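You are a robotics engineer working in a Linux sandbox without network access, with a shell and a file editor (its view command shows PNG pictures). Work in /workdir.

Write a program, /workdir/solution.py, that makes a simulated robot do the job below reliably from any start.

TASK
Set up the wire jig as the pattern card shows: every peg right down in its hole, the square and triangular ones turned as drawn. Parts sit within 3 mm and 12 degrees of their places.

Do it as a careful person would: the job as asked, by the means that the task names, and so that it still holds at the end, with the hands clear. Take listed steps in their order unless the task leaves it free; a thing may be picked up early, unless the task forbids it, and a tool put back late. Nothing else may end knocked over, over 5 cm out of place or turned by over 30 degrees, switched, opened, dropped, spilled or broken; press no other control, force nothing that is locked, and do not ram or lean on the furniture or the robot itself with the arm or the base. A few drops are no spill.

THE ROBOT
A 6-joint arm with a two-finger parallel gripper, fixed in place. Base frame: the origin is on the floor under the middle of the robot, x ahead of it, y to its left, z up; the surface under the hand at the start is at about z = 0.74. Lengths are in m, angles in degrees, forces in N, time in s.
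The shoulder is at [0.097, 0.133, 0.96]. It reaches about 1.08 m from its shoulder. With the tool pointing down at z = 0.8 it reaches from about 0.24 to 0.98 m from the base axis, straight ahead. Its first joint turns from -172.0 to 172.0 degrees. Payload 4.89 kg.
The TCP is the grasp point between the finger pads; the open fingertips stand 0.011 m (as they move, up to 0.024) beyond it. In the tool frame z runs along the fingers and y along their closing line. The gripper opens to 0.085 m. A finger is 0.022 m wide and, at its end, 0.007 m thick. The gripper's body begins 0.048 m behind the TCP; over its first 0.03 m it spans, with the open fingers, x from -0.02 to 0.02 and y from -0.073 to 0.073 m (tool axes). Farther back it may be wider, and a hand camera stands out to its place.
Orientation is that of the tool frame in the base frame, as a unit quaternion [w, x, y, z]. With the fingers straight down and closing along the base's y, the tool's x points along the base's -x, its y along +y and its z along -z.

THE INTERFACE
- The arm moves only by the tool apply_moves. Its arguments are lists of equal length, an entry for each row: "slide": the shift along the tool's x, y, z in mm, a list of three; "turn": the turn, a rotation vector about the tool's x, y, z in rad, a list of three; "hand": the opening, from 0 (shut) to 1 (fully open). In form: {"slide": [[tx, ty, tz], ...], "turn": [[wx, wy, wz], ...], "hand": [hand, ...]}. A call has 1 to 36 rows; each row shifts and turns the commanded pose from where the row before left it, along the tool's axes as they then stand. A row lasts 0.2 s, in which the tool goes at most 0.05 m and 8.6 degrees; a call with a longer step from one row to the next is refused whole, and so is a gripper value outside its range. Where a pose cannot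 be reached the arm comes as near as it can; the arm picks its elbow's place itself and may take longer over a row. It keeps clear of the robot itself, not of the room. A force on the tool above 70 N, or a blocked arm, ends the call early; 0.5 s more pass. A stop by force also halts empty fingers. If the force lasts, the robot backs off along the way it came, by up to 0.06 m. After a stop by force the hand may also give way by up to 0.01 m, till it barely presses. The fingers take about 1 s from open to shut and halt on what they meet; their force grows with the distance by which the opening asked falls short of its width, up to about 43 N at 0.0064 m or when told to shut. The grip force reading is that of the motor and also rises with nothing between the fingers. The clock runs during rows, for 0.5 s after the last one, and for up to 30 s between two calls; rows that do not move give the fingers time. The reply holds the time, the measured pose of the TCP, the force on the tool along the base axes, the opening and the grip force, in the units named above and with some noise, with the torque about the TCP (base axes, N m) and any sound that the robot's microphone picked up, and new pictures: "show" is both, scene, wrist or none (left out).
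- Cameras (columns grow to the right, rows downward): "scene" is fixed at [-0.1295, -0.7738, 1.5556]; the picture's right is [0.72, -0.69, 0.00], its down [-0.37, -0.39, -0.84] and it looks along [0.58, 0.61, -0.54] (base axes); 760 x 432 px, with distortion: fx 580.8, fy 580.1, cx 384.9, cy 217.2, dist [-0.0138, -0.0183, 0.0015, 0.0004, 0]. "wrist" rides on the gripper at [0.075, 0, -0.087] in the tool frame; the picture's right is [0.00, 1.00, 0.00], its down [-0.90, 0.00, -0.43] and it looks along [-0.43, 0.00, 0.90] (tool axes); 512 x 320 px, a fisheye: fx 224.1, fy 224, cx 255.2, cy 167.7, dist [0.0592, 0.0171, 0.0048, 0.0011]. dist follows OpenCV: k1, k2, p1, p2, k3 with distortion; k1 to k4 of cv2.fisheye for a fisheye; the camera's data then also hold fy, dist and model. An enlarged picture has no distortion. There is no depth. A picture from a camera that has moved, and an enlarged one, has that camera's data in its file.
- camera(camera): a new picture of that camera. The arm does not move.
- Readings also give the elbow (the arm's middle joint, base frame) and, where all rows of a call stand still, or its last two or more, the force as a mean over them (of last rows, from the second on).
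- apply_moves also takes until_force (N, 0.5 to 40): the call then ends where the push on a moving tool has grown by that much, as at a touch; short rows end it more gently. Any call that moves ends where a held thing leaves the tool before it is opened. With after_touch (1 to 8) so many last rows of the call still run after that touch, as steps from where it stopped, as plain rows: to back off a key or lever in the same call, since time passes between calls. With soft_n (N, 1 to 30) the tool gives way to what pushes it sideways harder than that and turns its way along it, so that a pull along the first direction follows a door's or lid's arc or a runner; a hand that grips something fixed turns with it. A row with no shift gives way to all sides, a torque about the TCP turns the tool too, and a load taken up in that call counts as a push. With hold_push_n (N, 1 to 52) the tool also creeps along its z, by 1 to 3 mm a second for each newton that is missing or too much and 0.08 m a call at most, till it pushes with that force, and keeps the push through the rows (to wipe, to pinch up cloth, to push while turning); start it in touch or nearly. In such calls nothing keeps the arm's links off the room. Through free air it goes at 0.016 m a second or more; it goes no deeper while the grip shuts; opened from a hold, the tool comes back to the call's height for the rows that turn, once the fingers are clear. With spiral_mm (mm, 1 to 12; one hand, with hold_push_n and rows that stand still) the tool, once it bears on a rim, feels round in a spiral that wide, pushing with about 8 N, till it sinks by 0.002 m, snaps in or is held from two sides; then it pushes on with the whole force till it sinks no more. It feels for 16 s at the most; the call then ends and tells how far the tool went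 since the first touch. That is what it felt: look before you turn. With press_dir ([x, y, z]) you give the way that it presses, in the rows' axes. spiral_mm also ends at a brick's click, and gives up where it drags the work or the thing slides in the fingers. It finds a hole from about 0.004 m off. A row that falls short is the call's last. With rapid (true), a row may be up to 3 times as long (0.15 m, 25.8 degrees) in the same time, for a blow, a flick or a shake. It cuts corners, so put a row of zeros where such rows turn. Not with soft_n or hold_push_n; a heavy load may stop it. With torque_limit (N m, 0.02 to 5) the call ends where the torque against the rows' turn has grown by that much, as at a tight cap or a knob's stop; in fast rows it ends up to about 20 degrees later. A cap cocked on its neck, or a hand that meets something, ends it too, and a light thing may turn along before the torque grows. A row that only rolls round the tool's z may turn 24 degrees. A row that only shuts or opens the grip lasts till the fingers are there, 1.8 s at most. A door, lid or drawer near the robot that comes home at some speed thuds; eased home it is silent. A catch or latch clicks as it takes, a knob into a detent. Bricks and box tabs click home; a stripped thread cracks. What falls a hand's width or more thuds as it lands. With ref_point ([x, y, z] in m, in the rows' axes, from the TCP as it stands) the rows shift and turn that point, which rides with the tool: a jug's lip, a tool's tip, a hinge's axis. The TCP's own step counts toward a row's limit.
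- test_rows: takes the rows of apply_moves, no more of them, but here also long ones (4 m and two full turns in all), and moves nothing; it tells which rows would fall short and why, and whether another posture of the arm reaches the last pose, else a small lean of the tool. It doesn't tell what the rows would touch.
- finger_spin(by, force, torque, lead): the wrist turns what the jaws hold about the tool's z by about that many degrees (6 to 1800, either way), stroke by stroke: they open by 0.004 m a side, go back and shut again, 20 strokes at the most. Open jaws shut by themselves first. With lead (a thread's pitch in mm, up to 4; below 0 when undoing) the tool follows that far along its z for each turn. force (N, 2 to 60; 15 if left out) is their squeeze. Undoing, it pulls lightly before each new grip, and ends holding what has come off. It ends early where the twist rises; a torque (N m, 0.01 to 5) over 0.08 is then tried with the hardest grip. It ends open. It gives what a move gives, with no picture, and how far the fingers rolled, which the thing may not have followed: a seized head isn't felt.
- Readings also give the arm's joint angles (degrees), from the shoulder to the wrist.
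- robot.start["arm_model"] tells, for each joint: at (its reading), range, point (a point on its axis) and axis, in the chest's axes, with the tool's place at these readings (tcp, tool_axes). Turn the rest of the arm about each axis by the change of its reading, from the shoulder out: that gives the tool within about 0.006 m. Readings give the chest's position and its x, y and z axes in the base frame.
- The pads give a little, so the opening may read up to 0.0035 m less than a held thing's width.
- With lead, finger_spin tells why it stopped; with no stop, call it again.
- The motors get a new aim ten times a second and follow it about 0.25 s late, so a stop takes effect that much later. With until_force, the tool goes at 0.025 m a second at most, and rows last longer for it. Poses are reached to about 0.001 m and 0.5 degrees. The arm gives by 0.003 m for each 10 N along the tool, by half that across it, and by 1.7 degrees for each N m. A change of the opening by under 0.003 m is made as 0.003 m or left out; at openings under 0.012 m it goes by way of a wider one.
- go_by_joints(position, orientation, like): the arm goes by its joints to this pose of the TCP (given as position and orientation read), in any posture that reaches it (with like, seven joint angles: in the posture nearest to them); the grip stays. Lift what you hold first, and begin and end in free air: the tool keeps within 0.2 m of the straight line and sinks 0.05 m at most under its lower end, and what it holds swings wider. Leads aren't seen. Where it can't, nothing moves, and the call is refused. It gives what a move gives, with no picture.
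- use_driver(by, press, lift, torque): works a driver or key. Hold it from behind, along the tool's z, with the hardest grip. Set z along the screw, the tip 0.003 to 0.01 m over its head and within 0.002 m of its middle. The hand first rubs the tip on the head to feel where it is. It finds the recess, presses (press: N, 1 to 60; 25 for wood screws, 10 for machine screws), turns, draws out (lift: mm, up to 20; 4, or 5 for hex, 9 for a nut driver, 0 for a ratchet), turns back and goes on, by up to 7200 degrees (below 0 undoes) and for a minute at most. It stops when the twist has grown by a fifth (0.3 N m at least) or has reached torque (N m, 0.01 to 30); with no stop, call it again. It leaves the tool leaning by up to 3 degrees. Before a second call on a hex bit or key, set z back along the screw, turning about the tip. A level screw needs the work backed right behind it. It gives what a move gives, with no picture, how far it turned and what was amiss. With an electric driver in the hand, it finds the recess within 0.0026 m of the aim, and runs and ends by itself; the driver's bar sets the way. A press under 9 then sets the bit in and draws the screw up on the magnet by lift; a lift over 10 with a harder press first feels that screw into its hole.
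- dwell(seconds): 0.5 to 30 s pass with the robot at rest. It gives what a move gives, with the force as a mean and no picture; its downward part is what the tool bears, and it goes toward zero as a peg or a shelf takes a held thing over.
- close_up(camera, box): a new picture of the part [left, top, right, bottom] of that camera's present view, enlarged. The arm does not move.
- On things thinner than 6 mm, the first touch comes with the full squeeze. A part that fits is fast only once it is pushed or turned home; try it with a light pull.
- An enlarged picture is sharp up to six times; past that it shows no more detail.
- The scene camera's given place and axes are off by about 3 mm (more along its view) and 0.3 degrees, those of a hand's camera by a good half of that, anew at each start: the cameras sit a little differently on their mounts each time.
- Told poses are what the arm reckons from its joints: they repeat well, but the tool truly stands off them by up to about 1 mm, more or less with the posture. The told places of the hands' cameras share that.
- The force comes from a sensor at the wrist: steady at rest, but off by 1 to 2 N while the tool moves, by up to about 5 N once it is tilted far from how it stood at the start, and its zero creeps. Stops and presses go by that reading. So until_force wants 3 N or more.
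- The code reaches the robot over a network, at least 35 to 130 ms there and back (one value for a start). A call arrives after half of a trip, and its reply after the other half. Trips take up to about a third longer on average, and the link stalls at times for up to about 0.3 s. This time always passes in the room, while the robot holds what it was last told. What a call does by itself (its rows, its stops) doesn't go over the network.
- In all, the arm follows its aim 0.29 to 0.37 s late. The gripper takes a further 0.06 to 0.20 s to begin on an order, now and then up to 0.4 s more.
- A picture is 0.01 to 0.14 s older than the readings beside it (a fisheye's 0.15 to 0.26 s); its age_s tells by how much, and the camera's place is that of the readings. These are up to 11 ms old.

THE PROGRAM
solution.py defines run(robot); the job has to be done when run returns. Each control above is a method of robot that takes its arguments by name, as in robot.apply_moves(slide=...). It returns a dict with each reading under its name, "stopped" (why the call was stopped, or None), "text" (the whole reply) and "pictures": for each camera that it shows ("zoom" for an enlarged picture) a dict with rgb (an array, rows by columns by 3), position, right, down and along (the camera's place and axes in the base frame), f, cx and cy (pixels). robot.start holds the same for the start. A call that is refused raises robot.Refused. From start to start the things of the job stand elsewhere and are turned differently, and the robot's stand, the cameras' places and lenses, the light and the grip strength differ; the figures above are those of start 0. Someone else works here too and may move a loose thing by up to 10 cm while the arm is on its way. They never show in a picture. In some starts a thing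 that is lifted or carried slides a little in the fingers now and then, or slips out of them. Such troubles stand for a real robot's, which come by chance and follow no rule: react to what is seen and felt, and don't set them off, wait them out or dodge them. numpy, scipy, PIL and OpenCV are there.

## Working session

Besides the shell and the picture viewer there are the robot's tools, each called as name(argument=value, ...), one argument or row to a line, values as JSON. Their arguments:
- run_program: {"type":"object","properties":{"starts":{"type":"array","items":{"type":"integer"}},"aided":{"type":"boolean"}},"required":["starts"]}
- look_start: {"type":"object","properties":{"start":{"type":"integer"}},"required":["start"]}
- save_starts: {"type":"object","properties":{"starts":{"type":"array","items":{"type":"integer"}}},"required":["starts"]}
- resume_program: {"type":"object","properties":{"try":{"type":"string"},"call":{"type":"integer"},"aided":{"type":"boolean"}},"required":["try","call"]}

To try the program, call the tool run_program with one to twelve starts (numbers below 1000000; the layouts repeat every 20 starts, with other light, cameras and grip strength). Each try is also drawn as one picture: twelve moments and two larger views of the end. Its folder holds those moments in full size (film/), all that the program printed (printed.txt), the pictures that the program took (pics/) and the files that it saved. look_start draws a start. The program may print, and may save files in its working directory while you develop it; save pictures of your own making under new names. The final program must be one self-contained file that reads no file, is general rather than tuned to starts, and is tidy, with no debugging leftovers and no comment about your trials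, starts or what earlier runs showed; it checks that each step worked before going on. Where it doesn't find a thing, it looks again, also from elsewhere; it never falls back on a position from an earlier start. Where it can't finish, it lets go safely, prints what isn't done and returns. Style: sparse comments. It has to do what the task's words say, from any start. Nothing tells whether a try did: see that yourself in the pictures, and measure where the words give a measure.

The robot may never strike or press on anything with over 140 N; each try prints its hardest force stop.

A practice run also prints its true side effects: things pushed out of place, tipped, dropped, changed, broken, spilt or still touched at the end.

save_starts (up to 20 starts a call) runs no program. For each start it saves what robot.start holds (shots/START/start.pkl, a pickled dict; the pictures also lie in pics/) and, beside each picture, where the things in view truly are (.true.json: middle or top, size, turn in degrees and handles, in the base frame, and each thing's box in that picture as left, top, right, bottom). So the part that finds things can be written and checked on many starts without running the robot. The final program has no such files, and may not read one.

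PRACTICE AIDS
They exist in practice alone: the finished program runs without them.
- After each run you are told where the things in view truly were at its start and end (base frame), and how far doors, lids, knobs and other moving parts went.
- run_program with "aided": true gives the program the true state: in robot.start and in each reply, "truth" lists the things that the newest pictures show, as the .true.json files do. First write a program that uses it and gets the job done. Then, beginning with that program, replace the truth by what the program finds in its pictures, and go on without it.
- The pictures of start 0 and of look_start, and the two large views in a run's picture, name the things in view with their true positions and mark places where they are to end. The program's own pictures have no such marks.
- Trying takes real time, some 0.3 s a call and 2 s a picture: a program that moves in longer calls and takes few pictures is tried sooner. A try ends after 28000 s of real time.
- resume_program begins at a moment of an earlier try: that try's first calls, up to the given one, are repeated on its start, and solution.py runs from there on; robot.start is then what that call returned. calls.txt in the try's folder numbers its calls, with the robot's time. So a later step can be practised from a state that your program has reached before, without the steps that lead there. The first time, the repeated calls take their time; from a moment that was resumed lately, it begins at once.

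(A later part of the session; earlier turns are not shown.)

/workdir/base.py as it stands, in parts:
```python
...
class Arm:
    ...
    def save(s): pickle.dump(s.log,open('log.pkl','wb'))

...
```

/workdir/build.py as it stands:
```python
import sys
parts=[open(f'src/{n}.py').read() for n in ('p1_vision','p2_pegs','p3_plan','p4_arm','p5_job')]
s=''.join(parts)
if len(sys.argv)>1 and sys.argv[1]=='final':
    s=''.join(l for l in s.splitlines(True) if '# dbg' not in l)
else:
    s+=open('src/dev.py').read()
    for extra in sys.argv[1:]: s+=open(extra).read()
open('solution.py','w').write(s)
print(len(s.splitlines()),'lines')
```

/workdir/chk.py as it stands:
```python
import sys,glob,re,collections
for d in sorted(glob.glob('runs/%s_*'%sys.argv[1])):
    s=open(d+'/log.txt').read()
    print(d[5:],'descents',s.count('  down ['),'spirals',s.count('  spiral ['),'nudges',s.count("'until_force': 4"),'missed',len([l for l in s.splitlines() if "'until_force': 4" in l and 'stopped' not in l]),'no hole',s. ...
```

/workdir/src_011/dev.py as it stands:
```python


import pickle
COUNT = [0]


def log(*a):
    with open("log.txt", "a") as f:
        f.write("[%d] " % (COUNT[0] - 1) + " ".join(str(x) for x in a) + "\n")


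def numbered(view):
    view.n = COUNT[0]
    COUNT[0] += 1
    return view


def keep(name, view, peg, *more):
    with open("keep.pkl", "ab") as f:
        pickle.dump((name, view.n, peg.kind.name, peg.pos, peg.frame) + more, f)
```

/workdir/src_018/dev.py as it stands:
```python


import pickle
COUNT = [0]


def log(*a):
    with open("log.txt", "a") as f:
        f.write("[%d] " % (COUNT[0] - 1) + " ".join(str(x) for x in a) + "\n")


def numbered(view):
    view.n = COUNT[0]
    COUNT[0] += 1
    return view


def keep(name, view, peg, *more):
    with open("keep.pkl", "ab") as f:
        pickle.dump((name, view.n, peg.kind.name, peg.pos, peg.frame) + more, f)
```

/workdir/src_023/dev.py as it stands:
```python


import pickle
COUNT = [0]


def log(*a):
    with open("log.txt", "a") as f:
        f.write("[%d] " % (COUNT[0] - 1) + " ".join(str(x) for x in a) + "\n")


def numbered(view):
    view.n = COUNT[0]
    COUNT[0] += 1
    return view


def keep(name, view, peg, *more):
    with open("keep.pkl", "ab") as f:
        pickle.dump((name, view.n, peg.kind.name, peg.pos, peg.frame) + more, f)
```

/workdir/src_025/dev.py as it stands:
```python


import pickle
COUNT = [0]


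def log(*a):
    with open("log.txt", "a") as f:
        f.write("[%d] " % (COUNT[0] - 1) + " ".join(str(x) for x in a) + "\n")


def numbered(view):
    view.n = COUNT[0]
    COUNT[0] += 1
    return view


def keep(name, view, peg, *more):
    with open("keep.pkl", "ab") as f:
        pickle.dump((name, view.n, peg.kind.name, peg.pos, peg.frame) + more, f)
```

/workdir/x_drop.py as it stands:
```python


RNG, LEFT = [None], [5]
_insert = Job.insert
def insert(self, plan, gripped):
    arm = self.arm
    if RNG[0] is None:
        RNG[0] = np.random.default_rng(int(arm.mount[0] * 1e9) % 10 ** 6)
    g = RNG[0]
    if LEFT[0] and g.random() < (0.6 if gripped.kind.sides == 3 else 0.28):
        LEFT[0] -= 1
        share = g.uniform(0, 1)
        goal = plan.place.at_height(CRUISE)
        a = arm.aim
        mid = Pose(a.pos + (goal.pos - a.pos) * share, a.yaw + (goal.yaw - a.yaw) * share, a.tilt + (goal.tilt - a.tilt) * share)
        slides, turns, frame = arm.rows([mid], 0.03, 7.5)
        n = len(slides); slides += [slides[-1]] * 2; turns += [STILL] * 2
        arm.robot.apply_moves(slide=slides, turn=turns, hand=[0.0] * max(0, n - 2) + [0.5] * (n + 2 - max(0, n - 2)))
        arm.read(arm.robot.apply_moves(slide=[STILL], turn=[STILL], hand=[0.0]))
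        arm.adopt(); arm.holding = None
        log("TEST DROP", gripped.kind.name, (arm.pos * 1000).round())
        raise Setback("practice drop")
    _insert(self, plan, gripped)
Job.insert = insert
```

```bash
cd /workdir; python3 chk.py 028 | cut -c1-130; grep -h chart runs/028_*/log.txt | cut -d' ' -f3-6 | sort | uniq -c | sort -rn | head -40 | tr '\n' ';' | tr -s ' '; echo; grep -h "no plan\|making room\|examine failed\|no hole" runs/028_*/log.txt | head; grep -h -A3 "None gap" runs/028_*/log.txt | grep -c plan; grep -h -v apply runs/028_*/log.txt | grep -B1 -A2 "None gap" | grep "peg\|grip gap" | cut -c1-110 | head -40
```

```text
028_start14 descents 13 spirals 2 nudges 2 missed 0 no hole 0 ['[-0.45 -0.12  0.  ] 0.04'] ['practice drop', 'practice drop', 'pra
028_start47 descents 13 spirals 5 nudges 1 missed 0 no hole 0 ['[-0.29 -0.    0.  ] -0.02'] ['practice drop', 'practice drop', 'pr
028_start48 descents 13 spirals 10 nudges 1 missed 1 no hole 0 ['[-0.23 -0.12  0.  ] -0.04'] ['practice drop', 'practice drop', 'p
028_start49 descents 13 spirals 11 nudges 1 missed 0 no hole 0 ['[ 0.17 -0.04  0.  ] 0.01'] ['practice drop', 'practice drop', 'pr
028_start50 descents 13 spirals 3 nudges 0 missed 0 no hole 0 ['[-0.01  0.25  0.  ] 0.09'] ['practice drop', 'practice drop', 'pra
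028_start51 descents 13 spirals 2 nudges 0 missed 0 no hole 0 ['[-0.4   0.25  0.  ] 0.04'] ['practice drop', 'practice drop', 'pra
 6 [[[175.0, -398.0], [-158.0, 407.0]],; 5 [[[176.0, -400.0], [-159.0, 407.0]],; 4 [[[175.0, -398.0], [-159.0, 407.0]],; 2 [[[177.0, -398.0], [-158.0, 407.0]],; 2 [[[175.0, -397.0], [-158.0, 407.0]],; 2 [[[168.0, -401.0], [-159.0, 407.0]],; 2 [[[167.0, -401.0], [-159.0, 407.0]],; 2 [[[167.0, -400.0], [-158.0, 407.0]],; 1 [[[177.0, -397.0], [-159.0, 407.0]],; 1 [[[177.0, -397.0], [-158.0, 407.0]],; 1 [[[176.0, -398.0], [-158.0, 407.0]],; 1 [[[176.0, -397.0], [-158.0, 407.0]],; 1 [[[175.0, -400.0], [-160.0, 407.0]],; 1 [[[168.0, -401.0], [-160.0, 407.0]],; 1 [[[168.0, -400.0], [-159.0, 407.0]],; 1 [[[167.0, -398.0], [-159.0, 407.0]],; 1 [[[167.0, -398.0], [-158.0, 407.0]],;
4
[27] peg square [650.3 138.1 759.8] lean 90.0 pin 11 face 28.7 agree 0.99
[27]   grip gap 29.6 of 29.5 [ 4.9 -4.7 17.4]
[87] peg small round [649.4 131.6 758.2] lean 89.9 pin 164 face -16.0 agree 0.89
[87]   grip gap 29.6 of 29.5 [ 0.4 -4.7 19.7]
[30] peg small round [ 581.2 -158.2  756.2] lean 90.0 pin -92 face -96.8 agree 0.86
[30]   grip gap 11.7 of 12.0 [ 0.5 -0.  18.8]
[14] peg medium round [ 767.4 -203.4  760.9] lean 90.0 pin -89 face 117.9 agree 0.88
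[14]   grip gap 17.6 of 18.0 [ 2.9  0.  18.7]
```

```bash
cd /workdir && cp -r src src_028 && python3 build.py x_drop.py
```

```text
1377 lines
```

run_program(
  starts=[52,53,55,56,57,58,59,60],
)

```text
start 52: the program ran to its end; ended at 831 s after 582 calls; force stops 0; side effects: none; picture: runs/029_start52/film.png
truly, at the start (base frame, m): large round peg middle [0.675, -0.36, 0.769], turned -90.0 degrees; medium round peg middle [0.675, 0.03, 0.769], turned -90.0 degrees; medium round peg middle [0.754, -0.278, 0.767], turned 135.0 degrees; medium round peg middle [0.62, 0.13, 0.769], turned -90.0 degrees; square peg middle [0.62, 0.03, 0.769], turned -45.0 degrees; square peg middle [0.71, -0.474, 0.767], turned -20.0 degrees; triangular peg middle [0.672, 0.078, 0.769], turned -60.0 degrees; small round peg middle [0.624, -0.266, 0.767], turned 32.0 degrees; small round peg middle [0.73, 0.03, 0.769], turned -90.0 degrees; small round peg middle [0.62, -0.36, 0.769], turned -90.0 degrees; small round peg middle [0.62, 0.08, 0.769], turned -90.0 degrees; small round peg middle [0.73, -0.36, 0.769], turned -90.0 degrees; small round peg middle [0.675, 0.13, 0.769], turned -90.0 degrees
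truly, at the end (base frame, m): large round peg middle [0.675, -0.14, 0.773], turned -90.0 degrees; medium round peg middle [0.729, -0.14, 0.773], turned -99.0 degrees; medium round peg middle [0.657, -0.194, 0.773], turned 59.0 degrees; medium round peg middle [0.657, -0.086, 0.773], turned -90.0 degrees; square peg middle [0.711, -0.176, 0.773], turned 0.0 degrees; square peg middle [0.711, -0.104, 0.773], turned 91.0 degrees; triangular peg middle [0.618, -0.14, 0.773], turned -90.0 degrees; small round peg middle [0.693, -0.212, 0.773], turned 107.0 degrees; small round peg middle [0.621, -0.104, 0.773], turned -120.0 degrees; small round peg middle [0.729, -0.212, 0.773], turned -90.0 degrees; small round peg middle [0.729, -0.068, 0.773], turned -90.0 degrees; small round peg middle [0.621, -0.176, 0.773], turned -60.0 degrees; small round peg middle [0.693, -0.068, 0.773], turned -90.0 degrees; steel peg plate middle [0.675, -0.14, 0.76], turned -90.0 degrees; grey project board middle [0.675, -0.14, 0.752], turned -90.0 degrees; pattern card middle [0.947, -0.14, 0.873], turned -90.0 degrees
Setback: practice drop
Setback: practice drop
Setback: practice drop
Setback: practice drop
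Setback: practice drop
All 13 pegs are in their holes.

start 53: the program ran to its end; ended at 907 s after 616 calls; force stops 0; side effects: none; picture: runs/029_start53/film.png
truly, at the start (base frame, m): large round peg middle [0.625, -0.26, 0.769], turned -90.0 degrees; medium round peg middle [0.625, 0.13, 0.769], turned -90.0 degrees; medium round peg middle [0.726, -0.177, 0.767], turned -139.0 degrees; medium round peg middle [0.57, 0.23, 0.769], turned -90.0 degrees; square peg middle [0.574, 0.074, 0.76], turned 174.0 degrees; square peg middle [0.631, -0.345, 0.767], turned 116.0 degrees; triangular peg middle [0.622, 0.179, 0.769], turned -60.0 degrees; small round peg middle [0.57, -0.21, 0.769], turned -90.0 degrees; small round peg middle [0.68, 0.13, 0.769], turned -90.0 degrees; small round peg middle [0.57, -0.26, 0.769], turned -90.0 degrees; small round peg middle [0.57, 0.18, 0.769], turned -90.0 degrees; small round peg middle [0.68, -0.26, 0.769], turned -90.0 degrees; small round peg middle [0.625, 0.23, 0.769], turned -90.0 degrees; steel peg plate middle [0.625, -0.04, 0.76], turned -90.0 degrees; grey project board middle [0.625, -0.04, 0.752], turned -90.0 degrees; pattern card middle [0.899, -0.035, 0.873], turned -90.0 degrees
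truly, at the end (base frame, m): large round peg middle [0.625, -0.04, 0.773], turned -90.0 degrees; medium round peg middle [0.607, -0.093, 0.773], turned -60.0 degrees; medium round peg middle [0.679, -0.039, 0.773], turned -139.0 degrees; medium round peg middle [0.607, 0.014, 0.773], turned -90.0 degrees; square peg middle [0.661, -0.003, 0.773], turned -90.0 degrees; square peg middle [0.661, -0.075, 0.773], turned -1.0 degrees; triangular peg middle [0.572, -0.043, 0.773], turned 30.0 degrees; small round peg middle [0.571, -0.076, 0.773], turned -92.0 degrees; small round peg middle [0.679, 0.033, 0.773], turned -90.0 degrees; small round peg middle [0.643, -0.111, 0.773], turned -90.0 degrees; small round peg middle [0.571, -0.004, 0.773], turned 72.0 degrees; small round peg middle [0.679, -0.112, 0.773], turned -90.0 degrees; small round peg middle [0.643, 0.033, 0.773], turned -90.0 degrees; steel peg plate middle [0.625, -0.04, 0.76], turned -90.0 degrees; grey project board middle [0.625, -0.04, 0.752], turned -90.0 degrees; pattern card middle [0.899, -0.035, 0.873], turned -90.0 degrees
Setback: practice drop
Setback: practice drop
Setback: practice drop
Setback: practice drop
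Setback: practice drop
All 13 pegs are in their holes.

start 55: the program ran to its end; ended at 1245 s after 837 calls; force stops 0; side effects: none; picture: runs/029_start55/film.png
truly, at the start (base frame, m): large round peg middle [0.725, -0.31, 0.769], turned -90.0 degrees; medium round peg middle [0.725, 0.08, 0.769], turned -90.0 degrees; medium round peg middle [0.849, -0.231, 0.767], turned 158.0 degrees; medium round peg middle [0.67, 0.18, 0.769], turned -90.0 degrees; square peg middle [0.673, 0.03, 0.76], turned 11.0 degrees; square peg middle [0.725, -0.36, 0.769], turned -45.0 degrees; triangular peg middle [0.722, 0.129, 0.769], turned -60.0 degrees; small round peg middle [0.67, -0.26, 0.769], turned -90.0 degrees; small round peg middle [0.78, 0.08, 0.769], turned -90.0 degrees; small round peg middle [0.67, -0.31, 0.769], turned -90.0 degrees; small round peg middle [0.67, 0.13, 0.769], turned -90.0 degrees; small round peg middle [0.78, -0.31, 0.769], turned -90.0 degrees; small round peg middle [0.725, 0.18, 0.769], turned -90.0 degrees
truly, at the end (base frame, m): large round peg middle [0.725, -0.089, 0.773], turned -85.0 degrees; medium round peg middle [0.707, -0.144, 0.773], turned -78.0 degrees; medium round peg middle [0.779, -0.09, 0.773], turned 159.0 degrees; medium round peg middle [0.707, -0.035, 0.773], turned -59.0 degrees; square peg middle [0.761, -0.125, 0.773], turned 1.0 degrees; square peg middle [0.761, -0.053, 0.773], turned 0.0 degrees; triangular peg middle [0.673, -0.092, 0.773], turned 30.0 degrees; small round peg middle [0.671, -0.053, 0.773], turned -45.0 degrees; small round peg middle [0.779, -0.017, 0.773], turned -90.0 degrees; small round peg middle [0.743, -0.017, 0.773], turned -90.0 degrees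; small round peg middle [0.779, -0.161, 0.773], turned -91.0 degrees; small round peg middle [0.671, -0.125, 0.773], turned -90.0 degrees; small round peg middle [0.743, -0.161, 0.773], turned -73.0 degrees; steel peg plate middle [0.725, -0.089, 0.76], turned -90.0 degrees; grey project board middle [0.725, -0.09, 0.752], turned -90.0 degrees; pattern card middle [1.0, -0.112, 0.873], turned -90.0 degrees
Setback: practice drop
Setback: practice drop
Setback: practice drop
Setback: practice drop
Setback: practice drop
Setback: the peg has left the fingers
All 13 pegs are in their holes.

start 56: the program ran to its end; ended at 898 s after 603 calls; force stops 0; side effects: none; picture: runs/029_start56/film.png
truly, at the start (base frame, m): large round peg middle [0.675, -0.31, 0.769], turned -90.0 degrees; medium round peg middle [0.675, 0.08, 0.769], turned -90.0 degrees; medium round peg middle [0.745, -0.212, 0.761], turned 179.0 degrees; medium round peg middle [0.62, 0.18, 0.769], turned -90.0 degrees; square peg middle [0.62, 0.08, 0.769], turned -45.0 degrees; square peg middle [0.675, -0.438, 0.767], turned -55.0 degrees; triangular peg middle [0.672, 0.128, 0.769], turned -60.0 degrees; small round peg middle [0.636, -0.225, 0.767], turned 67.0 degrees; small round peg middle [0.698, 0.036, 0.767], turned 106.0 degrees; small round peg middle [0.62, -0.31, 0.769], turned -90.0 degrees; small round peg middle [0.62, 0.13, 0.769], turned -90.0 degrees; small round peg middle [0.73, -0.31, 0.769], turned -90.0 degrees; small round peg middle [0.675, 0.18, 0.769], turned -90.0 degrees; steel peg plate middle [0.675, -0.09, 0.76], turned -90.0 degrees; grey project board middle [0.675, -0.09, 0.752], turned -90.0 degrees
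truly, at the end (base frame, m): large round peg middle [0.675, -0.09, 0.773], turned -89.0 degrees; medium round peg middle [0.729, -0.09, 0.773], turned -82.0 degrees; medium round peg middle [0.657, -0.144, 0.773], turned 166.0 degrees; medium round peg middle [0.657, -0.036, 0.773], turned -90.0 degrees; square peg middle [0.711, -0.054, 0.773], turned 91.0 degrees; square peg middle [0.711, -0.126, 0.773], turned -90.0 degrees; triangular peg middle [0.617, -0.09, 0.773], turned -90.0 degrees; small round peg middle [0.693, -0.162, 0.773], turned 157.0 degrees; small round peg middle [0.621, -0.126, 0.773], turned -38.0 degrees; small round peg middle [0.729, -0.162, 0.773], turned -90.0 degrees; small round peg middle [0.729, -0.018, 0.773], turned -90.0 degrees; small round peg middle [0.621, -0.054, 0.773], turned -120.0 degrees; small round peg middle [0.693, -0.018, 0.773], turned -90.0 degrees; steel peg plate middle [0.675, -0.09, 0.76], turned -90.0 degrees; grey project board middle [0.675, -0.09, 0.752], turned -90.0 degrees; pattern card middle [0.951, -0.061, 0.873], turned -90.0 degrees
Setback: practice drop
Setback: practice drop
Setback: practice drop
Setback: practice drop
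Setback: practice drop
All 13 pegs are in their holes.

start 57: the program ran to its end; ended at 766 s after 542 calls; force stops 0; side effects: none; picture: runs/029_start57/film.png
truly, at the start (base frame, m): large round peg middle [0.675, -0.21, 0.769], turned -90.0 degrees; medium round peg middle [0.675, 0.18, 0.769], turned -90.0 degrees; medium round peg middle [0.776, -0.164, 0.761], turned -83.0 degrees; medium round peg middle [0.62, 0.28, 0.769], turned -90.0 degrees; square peg middle [0.62, 0.18, 0.769], turned -45.0 degrees; square peg middle [0.683, -0.329, 0.767], turned 156.0 degrees; triangular peg middle [0.672, 0.228, 0.769], turned -60.0 degrees; small round peg middle [0.648, -0.112, 0.758], turned 2.0 degrees; small round peg middle [0.73, 0.18, 0.769], turned -90.0 degrees; small round peg middle [0.62, -0.21, 0.769], turned -90.0 degrees; small round peg middle [0.62, 0.23, 0.769], turned -90.0 degrees; small round peg middle [0.73, -0.21, 0.769], turned -90.0 degrees; small round peg middle [0.675, 0.28, 0.769], turned -90.0 degrees; steel peg plate middle [0.675, 0.01, 0.76], turned -90.0 degrees; grey project board middle [0.675, 0.01, 0.752], turned -90.0 degrees
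truly, at the end (base frame, m): large round peg middle [0.675, 0.01, 0.773], turned -90.0 degrees; medium round peg middle [0.729, 0.01, 0.773], turned -60.0 degrees; medium round peg middle [0.657, -0.044, 0.773], turned 33.0 degrees; medium round peg middle [0.657, 0.064, 0.773], turned -90.0 degrees; square peg middle [0.711, 0.046, 0.773], turned -90.0 degrees; square peg middle [0.711, -0.026, 0.773], turned 180.0 degrees; triangular peg middle [0.622, 0.007, 0.773], turned 30.0 degrees; small round peg middle [0.621, 0.046, 0.773], turned -42.0 degrees; small round peg middle [0.621, -0.026, 0.773], turned -60.0 degrees; small round peg middle [0.693, -0.062, 0.773], turned -90.0 degrees; small round peg middle [0.729, 0.082, 0.773], turned -124.0 degrees; small round peg middle [0.729, -0.062, 0.773], turned -90.0 degrees; small round peg middle [0.693, 0.082, 0.773], turned -90.0 degrees; steel peg plate middle [0.675, 0.01, 0.76], turned -90.0 degrees; grey project board middle [0.675, 0.01, 0.752], turned -90.0 degrees; pattern card middle [0.947, 0.01, 0.873], turned -90.0 degrees
Setback: practice drop
Setback: practice drop
Setback: practice drop
Setback: practice drop
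All 13 pegs are in their holes.

start 58: the program ran to its end; ended at 783 s after 557 calls; force stops 0; side effects: none; picture: runs/029_start58/film.png
truly, at the start (base frame, m): large round peg middle [0.675, -0.31, 0.769], turned -90.0 degrees; medium round peg middle [0.675, 0.08, 0.769], turned -90.0 degrees; medium round peg middle [0.805, -0.253, 0.767], turned -22.0 degrees; medium round peg middle [0.62, 0.18, 0.769], turned -90.0 degrees; square peg middle [0.62, 0.08, 0.769], turned -45.0 degrees; square peg middle [0.675, -0.36, 0.769], turned -45.0 degrees; triangular peg middle [0.672, 0.129, 0.769], turned -60.0 degrees; small round peg middle [0.651, -0.212, 0.767], turned 11.0 degrees; small round peg middle [0.708, 0.028, 0.758], turned 1.0 degrees; small round peg middle [0.62, -0.31, 0.769], turned -90.0 degrees; small round peg middle [0.62, 0.13, 0.769], turned -90.0 degrees; small round peg middle [0.73, -0.31, 0.769], turned -90.0 degrees; small round peg middle [0.675, 0.18, 0.769], turned -90.0 degrees
truly, at the end (base frame, m): large round peg middle [0.675, -0.09, 0.773], turned -60.0 degrees; medium round peg middle [0.657, -0.144, 0.773], turned -60.0 degrees; medium round peg middle [0.729, -0.09, 0.773], turned -22.0 degrees; medium round peg middle [0.657, -0.036, 0.773], turned -90.0 degrees; square peg middle [0.711, -0.054, 0.773], turned -90.0 degrees; square peg middle [0.711, -0.126, 0.773], turned 0.0 degrees; triangular peg middle [0.622, -0.093, 0.773], turned 25.0 degrees; small round peg middle [0.693, -0.162, 0.773], turned 11.0 degrees; small round peg middle [0.621, -0.126, 0.773], turned 61.0 degrees; small round peg middle [0.729, -0.162, 0.773], turned -90.0 degrees; small round peg middle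 [0.718, 0.051, 0.758], turned 79.0 degrees; small round peg middle [0.621, -0.054, 0.773], turned -120.0 degrees; small round peg middle [0.693, -0.018, 0.773], turned -90.0 degrees; steel peg plate middle [0.675, -0.09, 0.76], turned -90.0 degrees; grey project board middle [0.675, -0.09, 0.752], turned -90.0 degrees; pattern card middle [0.947, -0.09, 0.873], turned -90.0 degrees
Setback: practice drop
Setback: practice drop
Not done: no peg in A7

start 59: the program ran to its end; ended at 905 s after 609 calls; force stops 0; side effects: none; picture: runs/029_start59/film.png
truly, at the start (base frame, m): large round peg middle [0.625, -0.26, 0.769], turned -90.0 degrees; medium round peg middle [0.625, 0.13, 0.769], turned -90.0 degrees; medium round peg middle [0.741, -0.181, 0.767], turned 136.0 degrees; medium round peg middle [0.57, 0.23, 0.769], turned -90.0 degrees; square peg middle [0.57, 0.13, 0.769], turned -45.0 degrees; square peg middle [0.643, -0.391, 0.767], turned -138.0 degrees; triangular peg middle [0.622, 0.179, 0.769], turned -60.0 degrees; small round peg middle [0.596, -0.178, 0.767], turned 147.0 degrees; small round peg middle [0.68, 0.13, 0.769], turned -90.0 degrees; small round peg middle [0.57, -0.26, 0.769], turned -90.0 degrees; small round peg middle [0.57, 0.18, 0.769], turned -90.0 degrees; small round peg middle [0.68, -0.26, 0.769], turned -90.0 degrees; small round peg middle [0.625, 0.23, 0.769], turned -90.0 degrees
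truly, at the end (base frame, m): large round peg middle [0.625, -0.039, 0.773], turned -91.0 degrees; medium round peg middle [0.607, -0.094, 0.773], turned -60.0 degrees; medium round peg middle [0.679, -0.04, 0.773], turned 136.0 degrees; medium round peg middle [0.607, 0.015, 0.773], turned -90.0 degrees; square peg middle [0.661, -0.003, 0.773], turned 0.0 degrees; square peg middle [0.661, -0.076, 0.773], turned -90.0 degrees; triangular peg middle [0.568, -0.039, 0.773], turned -89.0 degrees; small round peg middle [0.571, -0.076, 0.773], turned -150.0 degrees; small round peg middle [0.677, 0.032, 0.783], turned -113.0 degrees; small round peg middle [0.643, -0.111, 0.773], turned -90.0 degrees; small round peg middle [0.571, -0.003, 0.773], turned -89.0 degrees; small round peg middle [0.679, -0.112, 0.773], turned -90.0 degrees; small round peg middle [0.643, 0.033, 0.773], turned -90.0 degrees; steel peg plate middle [0.625, -0.04, 0.76], turned -90.0 degrees; grey project board middle [0.625, -0.04, 0.752], turned -90.0 degrees; pattern card middle [0.897, -0.04, 0.873], turned -90.0 degrees
Setback: practice drop
Setback: practice drop
Setback: practice drop
Setback: practice drop
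All 13 pegs are in their holes.

start 60: the program ran to its end; ended at 629 s after 450 calls; force stops 0; side effects: none; picture: runs/029_start60/film.png
truly, at the start (base frame, m): large round peg middle [0.675, -0.26, 0.769], turned -90.0 degrees; medium round peg middle [0.675, 0.13, 0.769], turned -90.0 degrees; medium round peg middle [0.74, -0.179, 0.767], turned -117.0 degrees; medium round peg middle [0.62, 0.23, 0.769], turned -90.0 degrees; square peg middle [0.62, 0.13, 0.769], turned -45.0 degrees; square peg middle [0.668, -0.368, 0.767], turned -153.0 degrees; triangular peg middle [0.672, 0.178, 0.769], turned -60.0 degrees; small round peg middle [0.624, -0.174, 0.767], turned 47.0 degrees; small round peg middle [0.73, 0.13, 0.769], turned -90.0 degrees; small round peg middle [0.62, -0.26, 0.769], turned -90.0 degrees; small round peg middle [0.62, 0.18, 0.769], turned -90.0 degrees; small round peg middle [0.73, -0.26, 0.769], turned -90.0 degrees; small round peg middle [0.675, 0.23, 0.769], turned -90.0 degrees; steel peg plate middle [0.675, -0.04, 0.76], turned -90.0 degrees; grey project board middle [0.675, -0.04, 0.752], turned -90.0 degrees
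truly, at the end (base frame, m): large round peg middle [0.675, -0.04, 0.773], turned -90.0 degrees; medium round peg middle [0.729, -0.04, 0.773], turned -59.0 degrees; medium round peg middle [0.657, -0.094, 0.773], turned -118.0 degrees; medium round peg middle [0.657, 0.014, 0.773], turned -90.0 degrees; square peg middle [0.711, -0.004, 0.773], turned 180.0 degrees; square peg middle [0.711, -0.076, 0.773], turned 179.0 degrees; triangular peg middle [0.618, -0.04, 0.773], turned -93.0 degrees; small round peg middle [0.693, -0.112, 0.773], turned 164.0 degrees; small round peg middle [0.621, -0.004, 0.773], turned -120.0 degrees; small round peg middle [0.729, -0.112, 0.773], turned -90.0 degrees; small round peg middle [0.729, 0.032, 0.773], turned -90.0 degrees; small round peg middle [0.621, -0.076, 0.773], turned -60.0 degrees; small round peg middle [0.693, 0.032, 0.773], turned -114.0 degrees; steel peg plate middle [0.675, -0.04, 0.76], turned -90.0 degrees; grey project board middle [0.675, -0.04, 0.752], turned -90.0 degrees; pattern card middle [0.947, -0.04, 0.873], turned -90.0 degrees
Setback: practice drop
Setback: practice drop
Setback: practice drop
All 13 pegs are in their holes.
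```

```bash
cd /workdir && grep -n "A7" runs/029_start59/log.txt; n=$(grep -n "plan.*A7" runs/029_start59/log.txt | tail -1 | cut -d: -f1); sed -n "$((n-2)),$((n+32))p" runs/029_start59/log.txt | cut -c1-170; echo ======; grep -v "apply\|seated?\|holes\|chart" runs/029_start58/log.txt | tail -24 | cut -c1-170
```

```text
397:[81]   plan grip yaw 0 tilt 0 place yaw 0 tilt 0 A7 gap 24.0
544:[108]   plan grip yaw 0 tilt 0 place yaw 0 tilt 0 A7 gap 24.0
605:[120]   plan grip yaw -90 tilt 40 place yaw 90 tilt -50 A7 gap 24.0
701:[126]   seated? A7 [-2.4 -0.3 -0.5] lean 0.3 turn 0.7 agree 0.60
721:[129]   seated? A7 [-2.  -0.4  0.1] lean 0.3 turn -0.4 agree 0.75
[120]   pin contrast 0.52 facing 0.58
[120] peg small round [508.6 -52.5 755.5] lean 90.0 pin -90 face 89.6 agree 0.94
[120]   plan grip yaw -90 tilt 40 place yaw 90 tilt -50 A7 gap 24.0
[120]    apply 31 {} [507.7 -36.4 848.4] 0.0235 [-1.5, -0.3, -0.2] None
[120]    apply 1 {} [507.8 -38.  848.4] 0.0235 [-1.2, -0.8, -0.4] None
[120]    apply 1 {} [507.8 -38.  848.5] 0.0235 [-1.5, -0.8, -0.2] None
[120]    apply 1 {} [507.8 -36.6 848.5] 0.0235 [-0.9, -0.8, -0.5] None
[120]    apply 13 {'until_force': 5} [508.2 -36.6 783.2] 0.0235 [-1.4, -0.4, -0.4] None
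[120]    apply 6 {'until_force': 5} [508.2 -36.3 777.6] 0.0235 [-1.7, -0.4, 0.9] stopped in row 6: the force on the tool changed by as much a
[120]   floor felt at -0.3
[120]    apply 1 {} [508.3 -36.4 778.5] 0.0235 [-1.7, -0.7, 0.5] None
[120]    apply 1 {} [508.4 -36.3 778.4] 0.012 [-1.3, -0.5, -0.1] None
[120]   grip gap 12.0 of 12.0 [ 1.  -0.  26.4]
[120]    apply 5 {} [507.7 -35.7 848.2] 0.012 [-1.5, -0.8, -0.2] None
[120]    apply 36 {} [680.7  54.1 847.7] 0.012 [-1.2, -0.1, -0.1] None
[120]    apply 4 {} [680.5  53.7 847.9] 0.012 [-1.7, -1.6, 0.3] None
[121]   in hand [-0.07 -0.4  -0.04] pin 50.3 [87]
[121]    apply 10 {'until_force': 6} [680.7  53.8 808.7] 0.012 [-2.2, -1.6, -0.2] None
[122]   in hand [ 0.05 -0.42  0.04] pin 50.3 [128]
[122]   holes 6 [-0.32  0.19 -0.24]
[122]    apply 1 {} [679.2  53.8 808.9] 0.012 [-1.8, -1.7, -0.1] None
[122]    apply 1 {} [680.1  53.1 808.7] 0.012 [-1.6, -1.6, 0.1] None
[122]    apply 1 {} [680.1  53.2 808.8] 0.012 [-1.3, -1.3, -0.3] None
[122]    apply 9 {'until_force': 5} [679.8  53.4 793. ] 0.012 [-1.0, -1.3, 0.0] stopped in row 8: the force on the tool changed by as much a
[122]   down [ 0.02 -0.1  -0.5 ]
[122]    apply 2 {} [679.6  53.3 795.2] 0.012 [-2.0, -1.2, -0.5] None
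[122]    apply 13 {'until_force': 4} [674.9  54.1 795.1] 0.012 [-1.0, -1.3, 0.3] None
[122]    apply 1 {} [679.5  54.4 795. ] 0.012 [-1.0, -1.2, 0.0] None
[122]    apply 5 {'until_force': 5} [679.4  54.4 792.9] 0.012 [-2.4, -1.1, 0.7] stopped in row 4: the force on the tool changed by as much a
[122]    apply 2 {'hold_push_n': 10, 'spiral_mm': 4, 'press_dir': [-0.7734572958524775, 6.80233320029533e-05, 0.6338484100046317]} [679.5  55.2 792.9] 0.012 [-4.7, -3.0, 
[122]   spiral [-0.28  1.7  -0.6 ]
[122]    apply 2 {} [679.6  56.1 792.8] 0.012 [-0.9, -1.9, 2.8] None
[122]    apply 13 {'until_force': 4} [674.8  55.9 792.9] 0.012 [0.8, -1.6, 3.4] None
[122]    apply 1 {} [678.7  55.9 792.8] 0.012 [-2.9, -1.4, 5.0] None
[122]    apply 5 {'until_force': 5} [678.5  56.1 792.8] 0.012 [-2.0, -1.6, 1.0] stopped in row 3: the force on the tool changed by as much a
======
[130] survey 1 [('sm', 724, 52)]
[133]   pin contrast 1.42 facing 0.58
[133] peg small round [724.1  50.7 758. ] lean 89.9 pin 169 face -13.1 agree 0.85
[133]   no plan
[136]   pin contrast 1.40 facing 0.58
[136] peg small round [723.6  50.7 758.7] lean 89.9 pin 170 face -7.8 agree 0.83
[136]   no plan
[137] follow [ 0.14 -0.06  0.  ] 0.04
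[142] survey 1 [('sm', 724, 52)]
[145]   pin contrast 1.35 facing 0.58
[145] peg small round [724.4  50.8 757.2] lean 89.9 pin 170 face -11.0 agree 0.87
[145]   no plan
[148]   pin contrast 1.30 facing 0.58
[148] peg small round [723.8  50.7 758.4] lean 89.9 pin 170 face -4.4 agree 0.85
[148]   no plan
[149] follow [-0.1  -0.19  0.  ] 0.03
[154] survey 1 [('sm', 724, 52)]
[157]   pin contrast 1.40 facing 0.58
[157] peg small round [723.8  50.5 758.5] lean 89.9 pin 170 face -13.4 agree 0.85
[157]   no plan
[160]   pin contrast 1.41 facing 0.58
[160] peg small round [723.5  50.7 758.9] lean 89.9 pin 170 face -7.4 agree 0.83
[160]   no plan
[161] follow [-0.79 -0.15  0.  ] 0.04
```

```bash
cd /workdir && cat src/p2_pegs.py
```

```text
class Peg:
    def __init__(self, kind, pos, frame=np.eye(3)):
        self.kind, self.pos, self.frame, self.axis = kind, pos, frame, frame[:, 2]
        self.head = pos + kind.hull @ frame.T
        self.tip = pos - self.axis * (HEAD / 2 + PIN)
        self.lean = np.degrees(np.arccos(np.clip(self.axis[2], -1, 1)))

    def points(self):
        return np.vstack([self.head, self.tip])

    def out_of(self, pos, frame):
        return Peg(self.kind, pos + frame @ self.pos, frame @ self.frame)

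    def within(self, pos, frame):
        return Peg(self.kind, (self.pos - pos) @ frame, frame.T @ self.frame)

    def support(self, direction):
        """The middle of what a flat pad touches when it comes against that direction."""
        extent = self.points() @ direction
        return self.points()[extent > extent.max() - 0.3 * MM].mean(0)

    def flipped(self):
        return Peg(self.kind, self.pos, self.frame * (1, -1, -1))


def convex(points):
    return points[cv2.convexHull((points - points[0]).astype(np.float32), returnPoints=False)[:, 0]]


def sides(polygon):
    steps = np.roll(polygon, -1, 0) - polygon
    normals = steps[:, ::-1] * (1, -1) / np.linalg.norm(steps, axis=1)[:, None]
    return normals, (normals * polygon).sum(1)


def beyond(polygon, points):
    normals, offsets = sides(polygon)
    return (points @ normals.T - offsets).max(-1)


def blobs(view, kind, point, known, lenience=1.0):
    """Outlines of the patches of a kind's colour, leaving out the known pegs."""
    mask, scale = view.mask(kind, lenience), view.scale(point)
    for peg in known:
        if peg.kind is kind:
            shape = convex(view.project(peg.head)).round().astype(np.int32)
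            cv2.fillConvexPoly(mask, shape, 0)
            cv2.polylines(mask, [shape], True, 0, int(3 * MM * scale) + 2)
    size = int(1.5 * MM * scale) | 1
    mask = cv2.morphologyEx(mask, cv2.MORPH_OPEN, cv2.getStructuringElement(cv2.MORPH_ELLIPSE, (size, size)))
    return outlines(mask, (6 * MM * scale) ** 2)


def sharpened(view, outline):
    """Moves each point of an outline to where the colour is half way from inside to outside.

    Also gives the step in colour at each point, or zero where the edge is soft."""
    normals = (np.roll(outline, 3, 0) - np.roll(outline, -3, 0))[:, ::-1] * (1, -1)
    normals /= np.linalg.norm(normals, axis=1)[:, None] + 1e-9
    colours = view.sample(outline[:, None] + normals[:, None] * np.linspace(-4, 4, 17)[:, None])
    colours -= colours[:, -2:].mean(1, keepdims=True)
    inner = colours[:, :2].mean(1, keepdims=True)
    step = np.linalg.norm(inner, axis=-1)
    share = np.clip((colours * inner).sum(-1) / (step ** 2 + 1e-9), 0, 1)
    step = step[:, 0] * (step[:, 0] > max(12, np.percentile(step, 80) / 5))
    return outline + normals * (share.sum(1, keepdims=True) / 2 - 4.25), step


def peg_edge(view, kind, point, reach, known):
    """Points on the convex parts of the crispest outline of the peg that is seen nearest to point."""
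    best, best_score, scale = None, 0, view.scale(point)
    for lenience in (1.15, 1.0, 0.85, 0.7):
        found = blobs(view, kind, point, known, lenience)
        gaps = [-cv2.pointPolygonTest(b.astype(np.float32), tuple(view.project(point)), True) for b in found]
        if not found or min(gaps) > reach * scale:
            continue
        outline = found[np.argmin(gaps)]
        edge, step = sharpened(view, outline)
        keep = (beyond(convex(outline), outline) > -2.5) & view.shows(outline, 5) & (step > 0)
        score = np.sqrt(step[keep]).sum()
        if keep.sum() >= 20 and score > best_score and np.ptp(outline, axis=0).max() < 3 * kind.bound * scale:
            best, best_score = edge[keep], score
    return best


def edge_errors(peg, view, edge):
    """Distances in mm to the peg's outline or that of a face: walls seen aslant mirror the ground and drop out."""
    pixels, eye = view.project(peg.head), (view.pos - peg.pos) @ peg.frame
    shapes = [pixels] + [pixels[corners] for normal, corners in peg.kind.faces if normal @ eye > 0.02]
    errors = np.array([beyond(convex(shape), edge) for shape in shapes])
    return errors[np.abs(errors).argmin(0), np.arange(len(edge))] / view.scale(peg.pos) / MM


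def soften(errors, knee):
    return np.sign(errors) * knee * np.sqrt(np.log1p((errors / knee) ** 2))


def fit_peg(guess, sights, slack, axes=np.eye(3), sigma=0.04, start=np.zeros(6)):
    """Fits a peg to (view, edge) pairs; slack is how far it may shift and turn along the axes, in mm and degrees."""
    sparse = [(view, edge[::max(1, len(edge) // 70)]) for view, edge in sights]

    def pose(x):
        return Peg(guess.kind, guess.pos + axes @ x[:3] * MM, rot(axes @ np.radians(x[3:])) @ guess.frame)

    def misfit(x, knee):
        peg = pose(x)
        return np.concatenate([soften(edge_errors(peg, view, edge), knee) / sigma / np.sqrt(len(edge))
                               for view, edge in sparse] + [x / slack])

    x = start
    for knee in (1.0, 0.25):
        result = least_squares(misfit, x, args=(knee,), x_scale=[1, 1, 1, 4, 4, 4], ftol=1e-3, max_nfev=20)
        x = result.x
    return pose(x), result.cost


def agreement(peg, sights):
    """The length of edge that fits the peg, less that outside it, as a share of its outline."""
    shares = []
    for view, edge in sights:
        shape = convex(view.project(peg.head))
        tolerance = 0.35 + 1 / (MM * view.scale(peg.pos))
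        fitting = np.sum(np.abs(edge_errors(peg, view, edge)) < tolerance)
        outside = np.sum(beyond(shape, edge) / (MM * view.scale(peg.pos)) > 2 * tolerance)
        shares.append((fitting - outside) / np.abs(shape - np.roll(shape, 1, 0)).max(1).sum())
    return np.mean(shares)


def with_pin(peg, view):
    """The peg the right way round, by whether a pin stands out against the end that faces the view."""
    peg = peg if peg.axis @ view.sight(peg.pos) > 0 else peg.flipped()
    across = unit(np.cross(peg.axis, view.sight(peg.pos)))
    line = peg.pos - peg.axis * HEAD / 2 + np.outer(np.linspace(0, 2.5 * MM, 6), np.cross(across, peg.axis))
    spots = line[:, None] + np.outer([-4, -1.4, -0.7, 0, 0.7, 1.4, 4], across) * MM
    colours = np.log(20 + view.sample(view.project(spots)))
    contrast = np.minimum(*[np.linalg.norm(colours[:, 1:-1] - colours[:, [k]], axis=-1) for k in (0, -1)]).mean()
    log("  pin contrast %.2f facing %.2f" % (contrast, peg.axis @ view.sight(peg.pos)))  # dbg
    return peg if contrast > 0.33 else peg.flipped()


def locate_peg(kind, sights):
    """The pose of a head that may stand, lie or lean, from two views; None if nothing fits."""
    weights, sums = np.zeros((3, 3)), np.zeros(3)
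    for view, edge in sights:
        ray = view.axes @ np.r_[(centroid(convex(edge)) - view.centre) / view.f, 1]
        square = np.eye(3) - np.outer(ray, ray) / (ray @ ray)
        weights, sums = weights + square, sums + square @ view.pos
    middle = np.linalg.solve(weights, sums)
    frames = [rot_z(yaw) for yaw in np.arange(3 if kind.sides else 1) * kind.period / 3]
    frames += [rot_z(yaw) @ rot_y(90) for yaw in range(0, 180, 30)]
    peg, cost = min((fit_peg(Peg(kind, middle, frame), sights, RESTING) for frame in frames), key=lambda fit: fit[1])
    if agreement(peg, sights) < 0.8:
        frames += [rot_z(yaw) @ rot_y(40) for yaw in range(0, 360, 60)]
        leaning = min((fit_peg(Peg(kind, middle, frame), sights, LEANING) for frame in frames), key=lambda fit: fit[1])
        log("  leaning", "%.0f against %.0f" % (leaning[1], cost), "lean %.0f" % leaning[0].lean)  # dbg
        if leaning[1] < 0.6 * cost - 3:
            peg = leaning[0]
    return peg if agreement(peg, sights) > 0.45 else None


def fit_held_peg(view, guess, across, height_felt=False):
    """A held peg's pose from its outline, leaving out the dark parts beside the pads; and how much of it fits."""
    kind, extent, axes = guess.kind, guess.head @ across, rot_z(bearing(across) - 90)
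    middle, half_band = (extent.max() + extent.min()) / 2, (0.5 if kind.sides else 0.38) * np.ptp(extent)

    def in_band(pixels):
        return np.abs(view.cast(pixels, guess.pos, view.axes[:, 2]) @ across - middle) < half_band

    edges = [sharpened(view, outline) for outline in outlines(view.mask(kind, 0.85), 100)]
    edge = np.vstack([np.zeros((0, 2))] + [points[(step > 0) & in_band(points)] for points, step in edges])
    pixels = np.stack(np.meshgrid(*[np.arange(0, size, 5) for size in view.rgb.shape[1::-1]]), -1).reshape(-1, 2)
    pixels = pixels[in_band(pixels)]
    votes = view.mask(kind, 0.85) - 1.0 * ((view.mask(kind, 0.3) == 0) & (view.hsv[..., 2] > 70))
    votes = votes[pixels[:, 1], pixels[:, 0]] * (5 / view.scale(guess.pos)) ** 2 / (2 * half_band)
    way = unit(np.cross(across, view.sight(guess.pos)))
    slides = np.arange(-25, 26) * 0.4
    pegs = [guess.out_of(way * slide * MM, np.eye(3)) for slide in slides]
    covered = np.array([votes[beyond(convex(view.project(peg.head)), pixels) < 0].sum() for peg in pegs])
    errors = np.abs([edge_errors(peg, view, edge) for peg in pegs])
    likelihood = (covered > covered.max() - 2.5 * MM) * (1 - 0.2 * (np.abs(slides) > 1) - 0.02 * np.abs(slides))
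    best = np.argmax(np.clip(0.8 - errors, 0, 1).sum(1) * likelihood)
    edge = edge[errors[best] < 1.5]
    if len(edge) < half_band * view.scale(guess.pos):
        return guess, 0
    loose = 0.4 if abs(slides[best]) < 1 else 4
    fits = [fit_peg(guess, [(view, edge)], (loose, 0.6, 0.8 if height_felt else loose, 0.1, tilt, 0.1), axes, 0.15,
                    np.r_[slides[best] * way @ axes, 0, 0, 0]) for tilt in (0.2, 15)]
    peg = fits[int(fits[1][1] < fits[0][1] - 2)][0]
    return peg, np.sum(np.abs(edge_errors(peg, view, edge)) < 0.4)


def read_card(view, point):
    """The card's marks as {(row, column): (kind, turn)}, and its plain dots as pixels and slots."""
    frame = rot_y(-55)
    dots = dark_dots(view, point, frame, CARD_DOT, 0.5)
    found, slots = find_grid((view.cast(dots, point, frame[:, 2]) - point) @ frame[:, :2], CARD_PITCH)
    if not is_whole_grid(slots):
        return None
    mapping = cv2.findHomography(dots[found], grid_points(slots, 1.0)[:, :2])[0]
    marks = {}
    for kind in KINDS:
        for outline in outlines(view.mask(kind, 0.8), (0.3 * CARD_PITCH * view.scale(point)) ** 2):
            shape = convex(cv2.perspectiveTransform(outline[None], mapping)[0])
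            middle = centroid(shape)
            gaps = np.linalg.norm(grid_points(SLOTS, 1.0)[:, :2] - middle, axis=1)
            if gaps.min() < 0.3:
                angles = np.linspace(0, 2 * np.pi, 120, endpoint=False)
                extent = (Kind.ring(angles)[:, :2] @ (shape - middle).T).max(1)
                turn = np.angle(-extent @ np.exp(1j * kind.sides * angles), deg=True) / max(kind.sides, 1)
                marks[ALL_SLOTS[gaps.argmin()]] = kind, turn if kind.sides else 0.0
    if not marks or len(marks) + len(slots) < len(SLOTS) - 4:
        return None
    return marks, dots[found], slots


def card_plane(sights, guess):
    """A point of the card and its normal, from two views of its dots."""
    def misfit(x):
        frame = rot(x[3:6]) @ rot_y(-55)
        return np.concatenate([(view.project(x[:3] + grid_points(slots, x[6]) @ frame.T) - dots).ravel()
                               for view, dots, slots in sights])

    x = least_squares(misfit, np.r_[guess, 0, 0, 0, CARD_PITCH], x_scale="jac").x
    log("card pitch", x[6])  # dbg
    return x[:3], rot(x[3:6]) @ rot_y(-55)[:, 2]
```

```bash
cd /workdir && sed -n 636,724p runs/029_start59/log.txt | grep -v "seated? [B-I]\|seated? A5" | cut -c1-175; python3 - <<'E'
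import glob
from PIL import Image
f=sorted(glob.glob('runs/029_start59/pics/*_zoom.png'),key=lambda s:int(s.split('/')[-1].split('_')[0]))
print(len(f))
ims=[Image.open(f[i]).resize((380,380)) for i in (122,123,124,125,126,128,129) if i<len(f)]
W=Image.new('RGB',(1520,760))
for i,im in enumerate(ims): W.paste(im,(380*(i%4),380*(i//4)))
W.save('/tmp/a.png')
E
```

```text
[122]    apply 1 {} [678.7  55.9 792.8] 0.012 [-2.9, -1.4, 5.0] None
[122]    apply 5 {'until_force': 5} [678.5  56.1 792.8] 0.012 [-2.0, -1.6, 1.0] stopped in row 3: the force on the tool changed by as much a
[122]   no hole [-1.28  2.6  -0.7 ]
[122]    apply 2 {} [679.3  55.5 805.2] 0.012 [-2.3, -0.8, -0.9] None
[122]    apply 4 {'until_force': 6} [680.8  52.8 798.9] 0.012 [-1.8, -0.8, 0.9] None
[123]   in hand [-1.92 -0.2  -2.14] pin 50.3 [48]
[123]   holes 7 [-0.48  0.34 -0.19]
[123]    apply 1 {} [679.3  51.2 798.7] 0.012 [-2.0, -0.7, 0.5] None
[123]    apply 1 {} [680.3  50.6 798.9] 0.012 [-1.3, -0.9, 0.6] None
[123]    apply 1 {} [679.4  49.8 798.8] 0.012 [-2.0, -1.0, 0.1] None
[123]    apply 9 {'until_force': 5} [679.6  49.8 793.4] 0.012 [-1.0, -2.0, 0.4] stopped in row 4: the force on the tool changed by as much a
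[123]   down [ 0.02 -0.81  9.79]
[123]    apply 2 {} [679.6  49.7 795.2] 0.012 [-1.2, -1.1, -0.7] None
[123]    apply 13 {'until_force': 4} [674.3  49.9 794.9] 0.012 [-1.1, -1.5, 0.4] None
[123]    apply 1 {} [678.6  50.  795.2] 0.012 [-1.7, -1.7, -0.3] None
[123]    apply 5 {'until_force': 5} [678.6  50.  793. ] 0.012 [-0.9, -1.2, 1.0] stopped in row 4: the force on the tool changed by as much a
[123]    apply 2 {'hold_push_n': 10, 'spiral_mm': 4, 'press_dir': [-0.769048812989094, -0.003238483007453885, 0.6391818485125155]} [679.7  51.  792.9] 0.012 [-3.1, 0.3, 8.3] N
[123]   spiral [0.12 0.39 9.29]
[123]    apply 2 {} [680.4  50.2 793. ] 0.012 [-1.0, -0.7, 0.7] None
[123]    apply 13 {'until_force': 4} [676.   50.1 793. ] 0.012 [-0.7, -1.2, 2.2] None
[123]    apply 1 {} [679.2  50.  792.9] 0.012 [-2.4, -0.7, 3.4] None
[123]    apply 5 {'until_force': 5} [679.   50.4 792.8] 0.012 [-1.6, -0.8, 0.9] stopped in row 4: the force on the tool changed by as much a
[123]   no hole [-0.58 -0.21  9.19]
[123]    apply 2 {} [679.1  50.1 805.5] 0.012 [-1.0, -1.5, 0.0] None
[123]    apply 4 {'until_force': 6} [680.5  50.  799.1] 0.012 [-1.0, -1.9, 0.1] None
[124]   in hand [-0.24 -0.17  0.03] pin 50.3 [66]
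[124]   holes 6 [-0.25  0.38 -0.28]
[124]    apply 1 {} [679.1  50.3 798.9] 0.012 [-0.5, -1.2, 0.3] None
[124]    apply 1 {} [679.9  50.9 799.1] 0.012 [-0.7, -1.4, 0.4] None
[124]    apply 1 {} [679.4  50.  799. ] 0.012 [-1.5, -1.0, 0.0] None
[124]    apply 9 {'until_force': 5} [679.3  50.  793.1] 0.012 [-1.3, -1.5, 0.5] stopped in row 5: the force on the tool changed by as much a
[124]   down [-0.08 -0.46  9.64]
[124]    apply 2 {} [679.2  50.2 795. ] 0.012 [-1.1, -1.3, -0.3] None
[124]    apply 13 {'until_force': 4} [675.   50.1 795. ] 0.012 [-0.6, -0.9, -0.4] None
[124]    apply 1 {} [678.7  49.7 795.1] 0.012 [-1.3, -1.1, 0.3] None
[124]    apply 5 {'until_force': 5} [679.3  50.3 793.2] 0.012 [-1.2, -1.1, 0.3] stopped in row 4: the force on the tool changed by as much a
[124]    apply 2 {'hold_push_n': 10, 'spiral_mm': 4, 'press_dir': [-0.7633397262958749, -0.001877891082317229, 0.6459945323171258]} [679.   50.5 793. ] 0.012 [-0.2, -3.8, 9.2]
[124]   spiral [-0.38  0.04  9.54]
[124]    apply 2 {} [679.   51.5 793.1] 0.012 [-0.8, -1.8, 3.4] None
[124]    apply 13 {'until_force': 4} [674.8  51.7 792.9] 0.012 [-0.8, -1.4, 2.8] None
[124]    apply 1 {} [678.1  51.7 793.2] 0.012 [-2.5, -0.5, 3.6] None
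[124]    apply 5 {'until_force': 5} [677.9  52.  793.2] 0.012 [-1.2, -1.0, 1.6] stopped in row 3: the force on the tool changed by as much a
[124]   no hole [-1.48  1.54  9.74]
[124]    apply 2 {} [678.7  50.8 805.4] 0.012 [-1.6, -1.6, 0.1] None
[124]    apply 4 {'until_force': 6} [679.7  49.6 799.1] 0.012 [-1.2, -1.3, 0.4] None
[125]   in hand [-0.14 -0.22  0.05] pin 50.3 [56]
[125]   holes 6 [-0.26  0.41 -0.26]
[125]    apply 1 {} [679.7  49.6 799.2] 0.012 [-1.4, -1.2, 0.3] None
[125]    apply 1 {} [679.2  50.5 799.1] 0.012 [-1.2, -1.0, 0.0] None
[125]    apply 9 {'until_force': 5} [679.7  50.5 792.9] 0.012 [-1.9, -1.0, -0.4] stopped in row 5: the force on the tool changed by as much a
[125]   down [0.53 0.23 8.93]
[125]    apply 2 {} [679.5  50.6 795. ] 0.012 [-2.4, -0.9, 0.6] None
[125]    apply 13 {'until_force': 4} [675.   51.1 795.1] 0.012 [-0.6, -1.7, -0.3] None
[125]    apply 1 {} [679.   50.4 795. ] 0.012 [-1.8, -0.8, 0.8] None
[125]    apply 5 {'until_force': 5} [678.9  50.5 793.2] 0.012 [-1.8, -1.7, 0.7] stopped in row 4: the force on the tool changed by as much a
[125]    apply 2 {'hold_push_n': 10, 'spiral_mm': 4, 'press_dir': [-0.7637260369431815, -9.211265377551126e-05, 0.6455404960266407]} [678.4  51.1 792.7] 0.012 [-4.5, -2.9, 11.
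[125]   spiral [-0.77  0.83  8.73]
[125]    apply 2 {} [678.4  51.1 792.9] 0.012 [-2.5, -1.5, 2.9] None
[125]    apply 13 {'until_force': 4} [676.4  52.  793. ] 0.012 [-1.2, -1.6, 1.2] stopped in row 8: the force on the tool changed by as much a
[125]    apply 4 {'until_force': 5} [676.6  52.  793. ] 0.012 [-1.0, -1.0, 1.0] stopped in row 2: the force on the tool changed by as much a
[125]   in [-2.57  1.73  9.03]
[125]    apply 1 {} [676.6  52.  793. ] 0.0235 [-1.0, -1.0, 0.4] None
[125]    apply 4 {} [676.9  51.8 848. ] 0.0235 [-1.4, -0.8, -0.6] None
[125]    apply 10 {} [680.5  50.2 847.8] 0.0235 [0.5, -0.8, -0.2] None
[126]   holes 3 [-0.27 -0.04  0.32]
[126]   seated? A7 [-2.4 -0.3 -0.5] lean 0.3 turn 0.7 agree 0.60
[126]    apply 15 {} [ 667.8  -39.7 1038.2] 0.0235 [0.6, 0.2, 0.1] None
[127] plate holes 66 49
[127] follow [0.31 0.15 0.  ] 0.03
[127]    apply 6 {} [682.   20.4 903. ] 0.0235 [0.1, -0.9, -0.1] None
[128]    apply 5 {} [ 682.6 -100.   902.9] 0.0235 [0.2, 0.0, -0.1] None
[129]   holes 48 [-0.05 -0.11 -0.04]
[129]   holes 47 [ 0.02 -0.27 -0.05]
[129]   seated? A7 [-2.  -0.4  0.1] lean 0.3 turn -0.4 agree 0.75
[129]    apply 5 {} [527.3 -39.3 998.5] 0.0235 [0.1, -1.2, 0.9] None
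130
```

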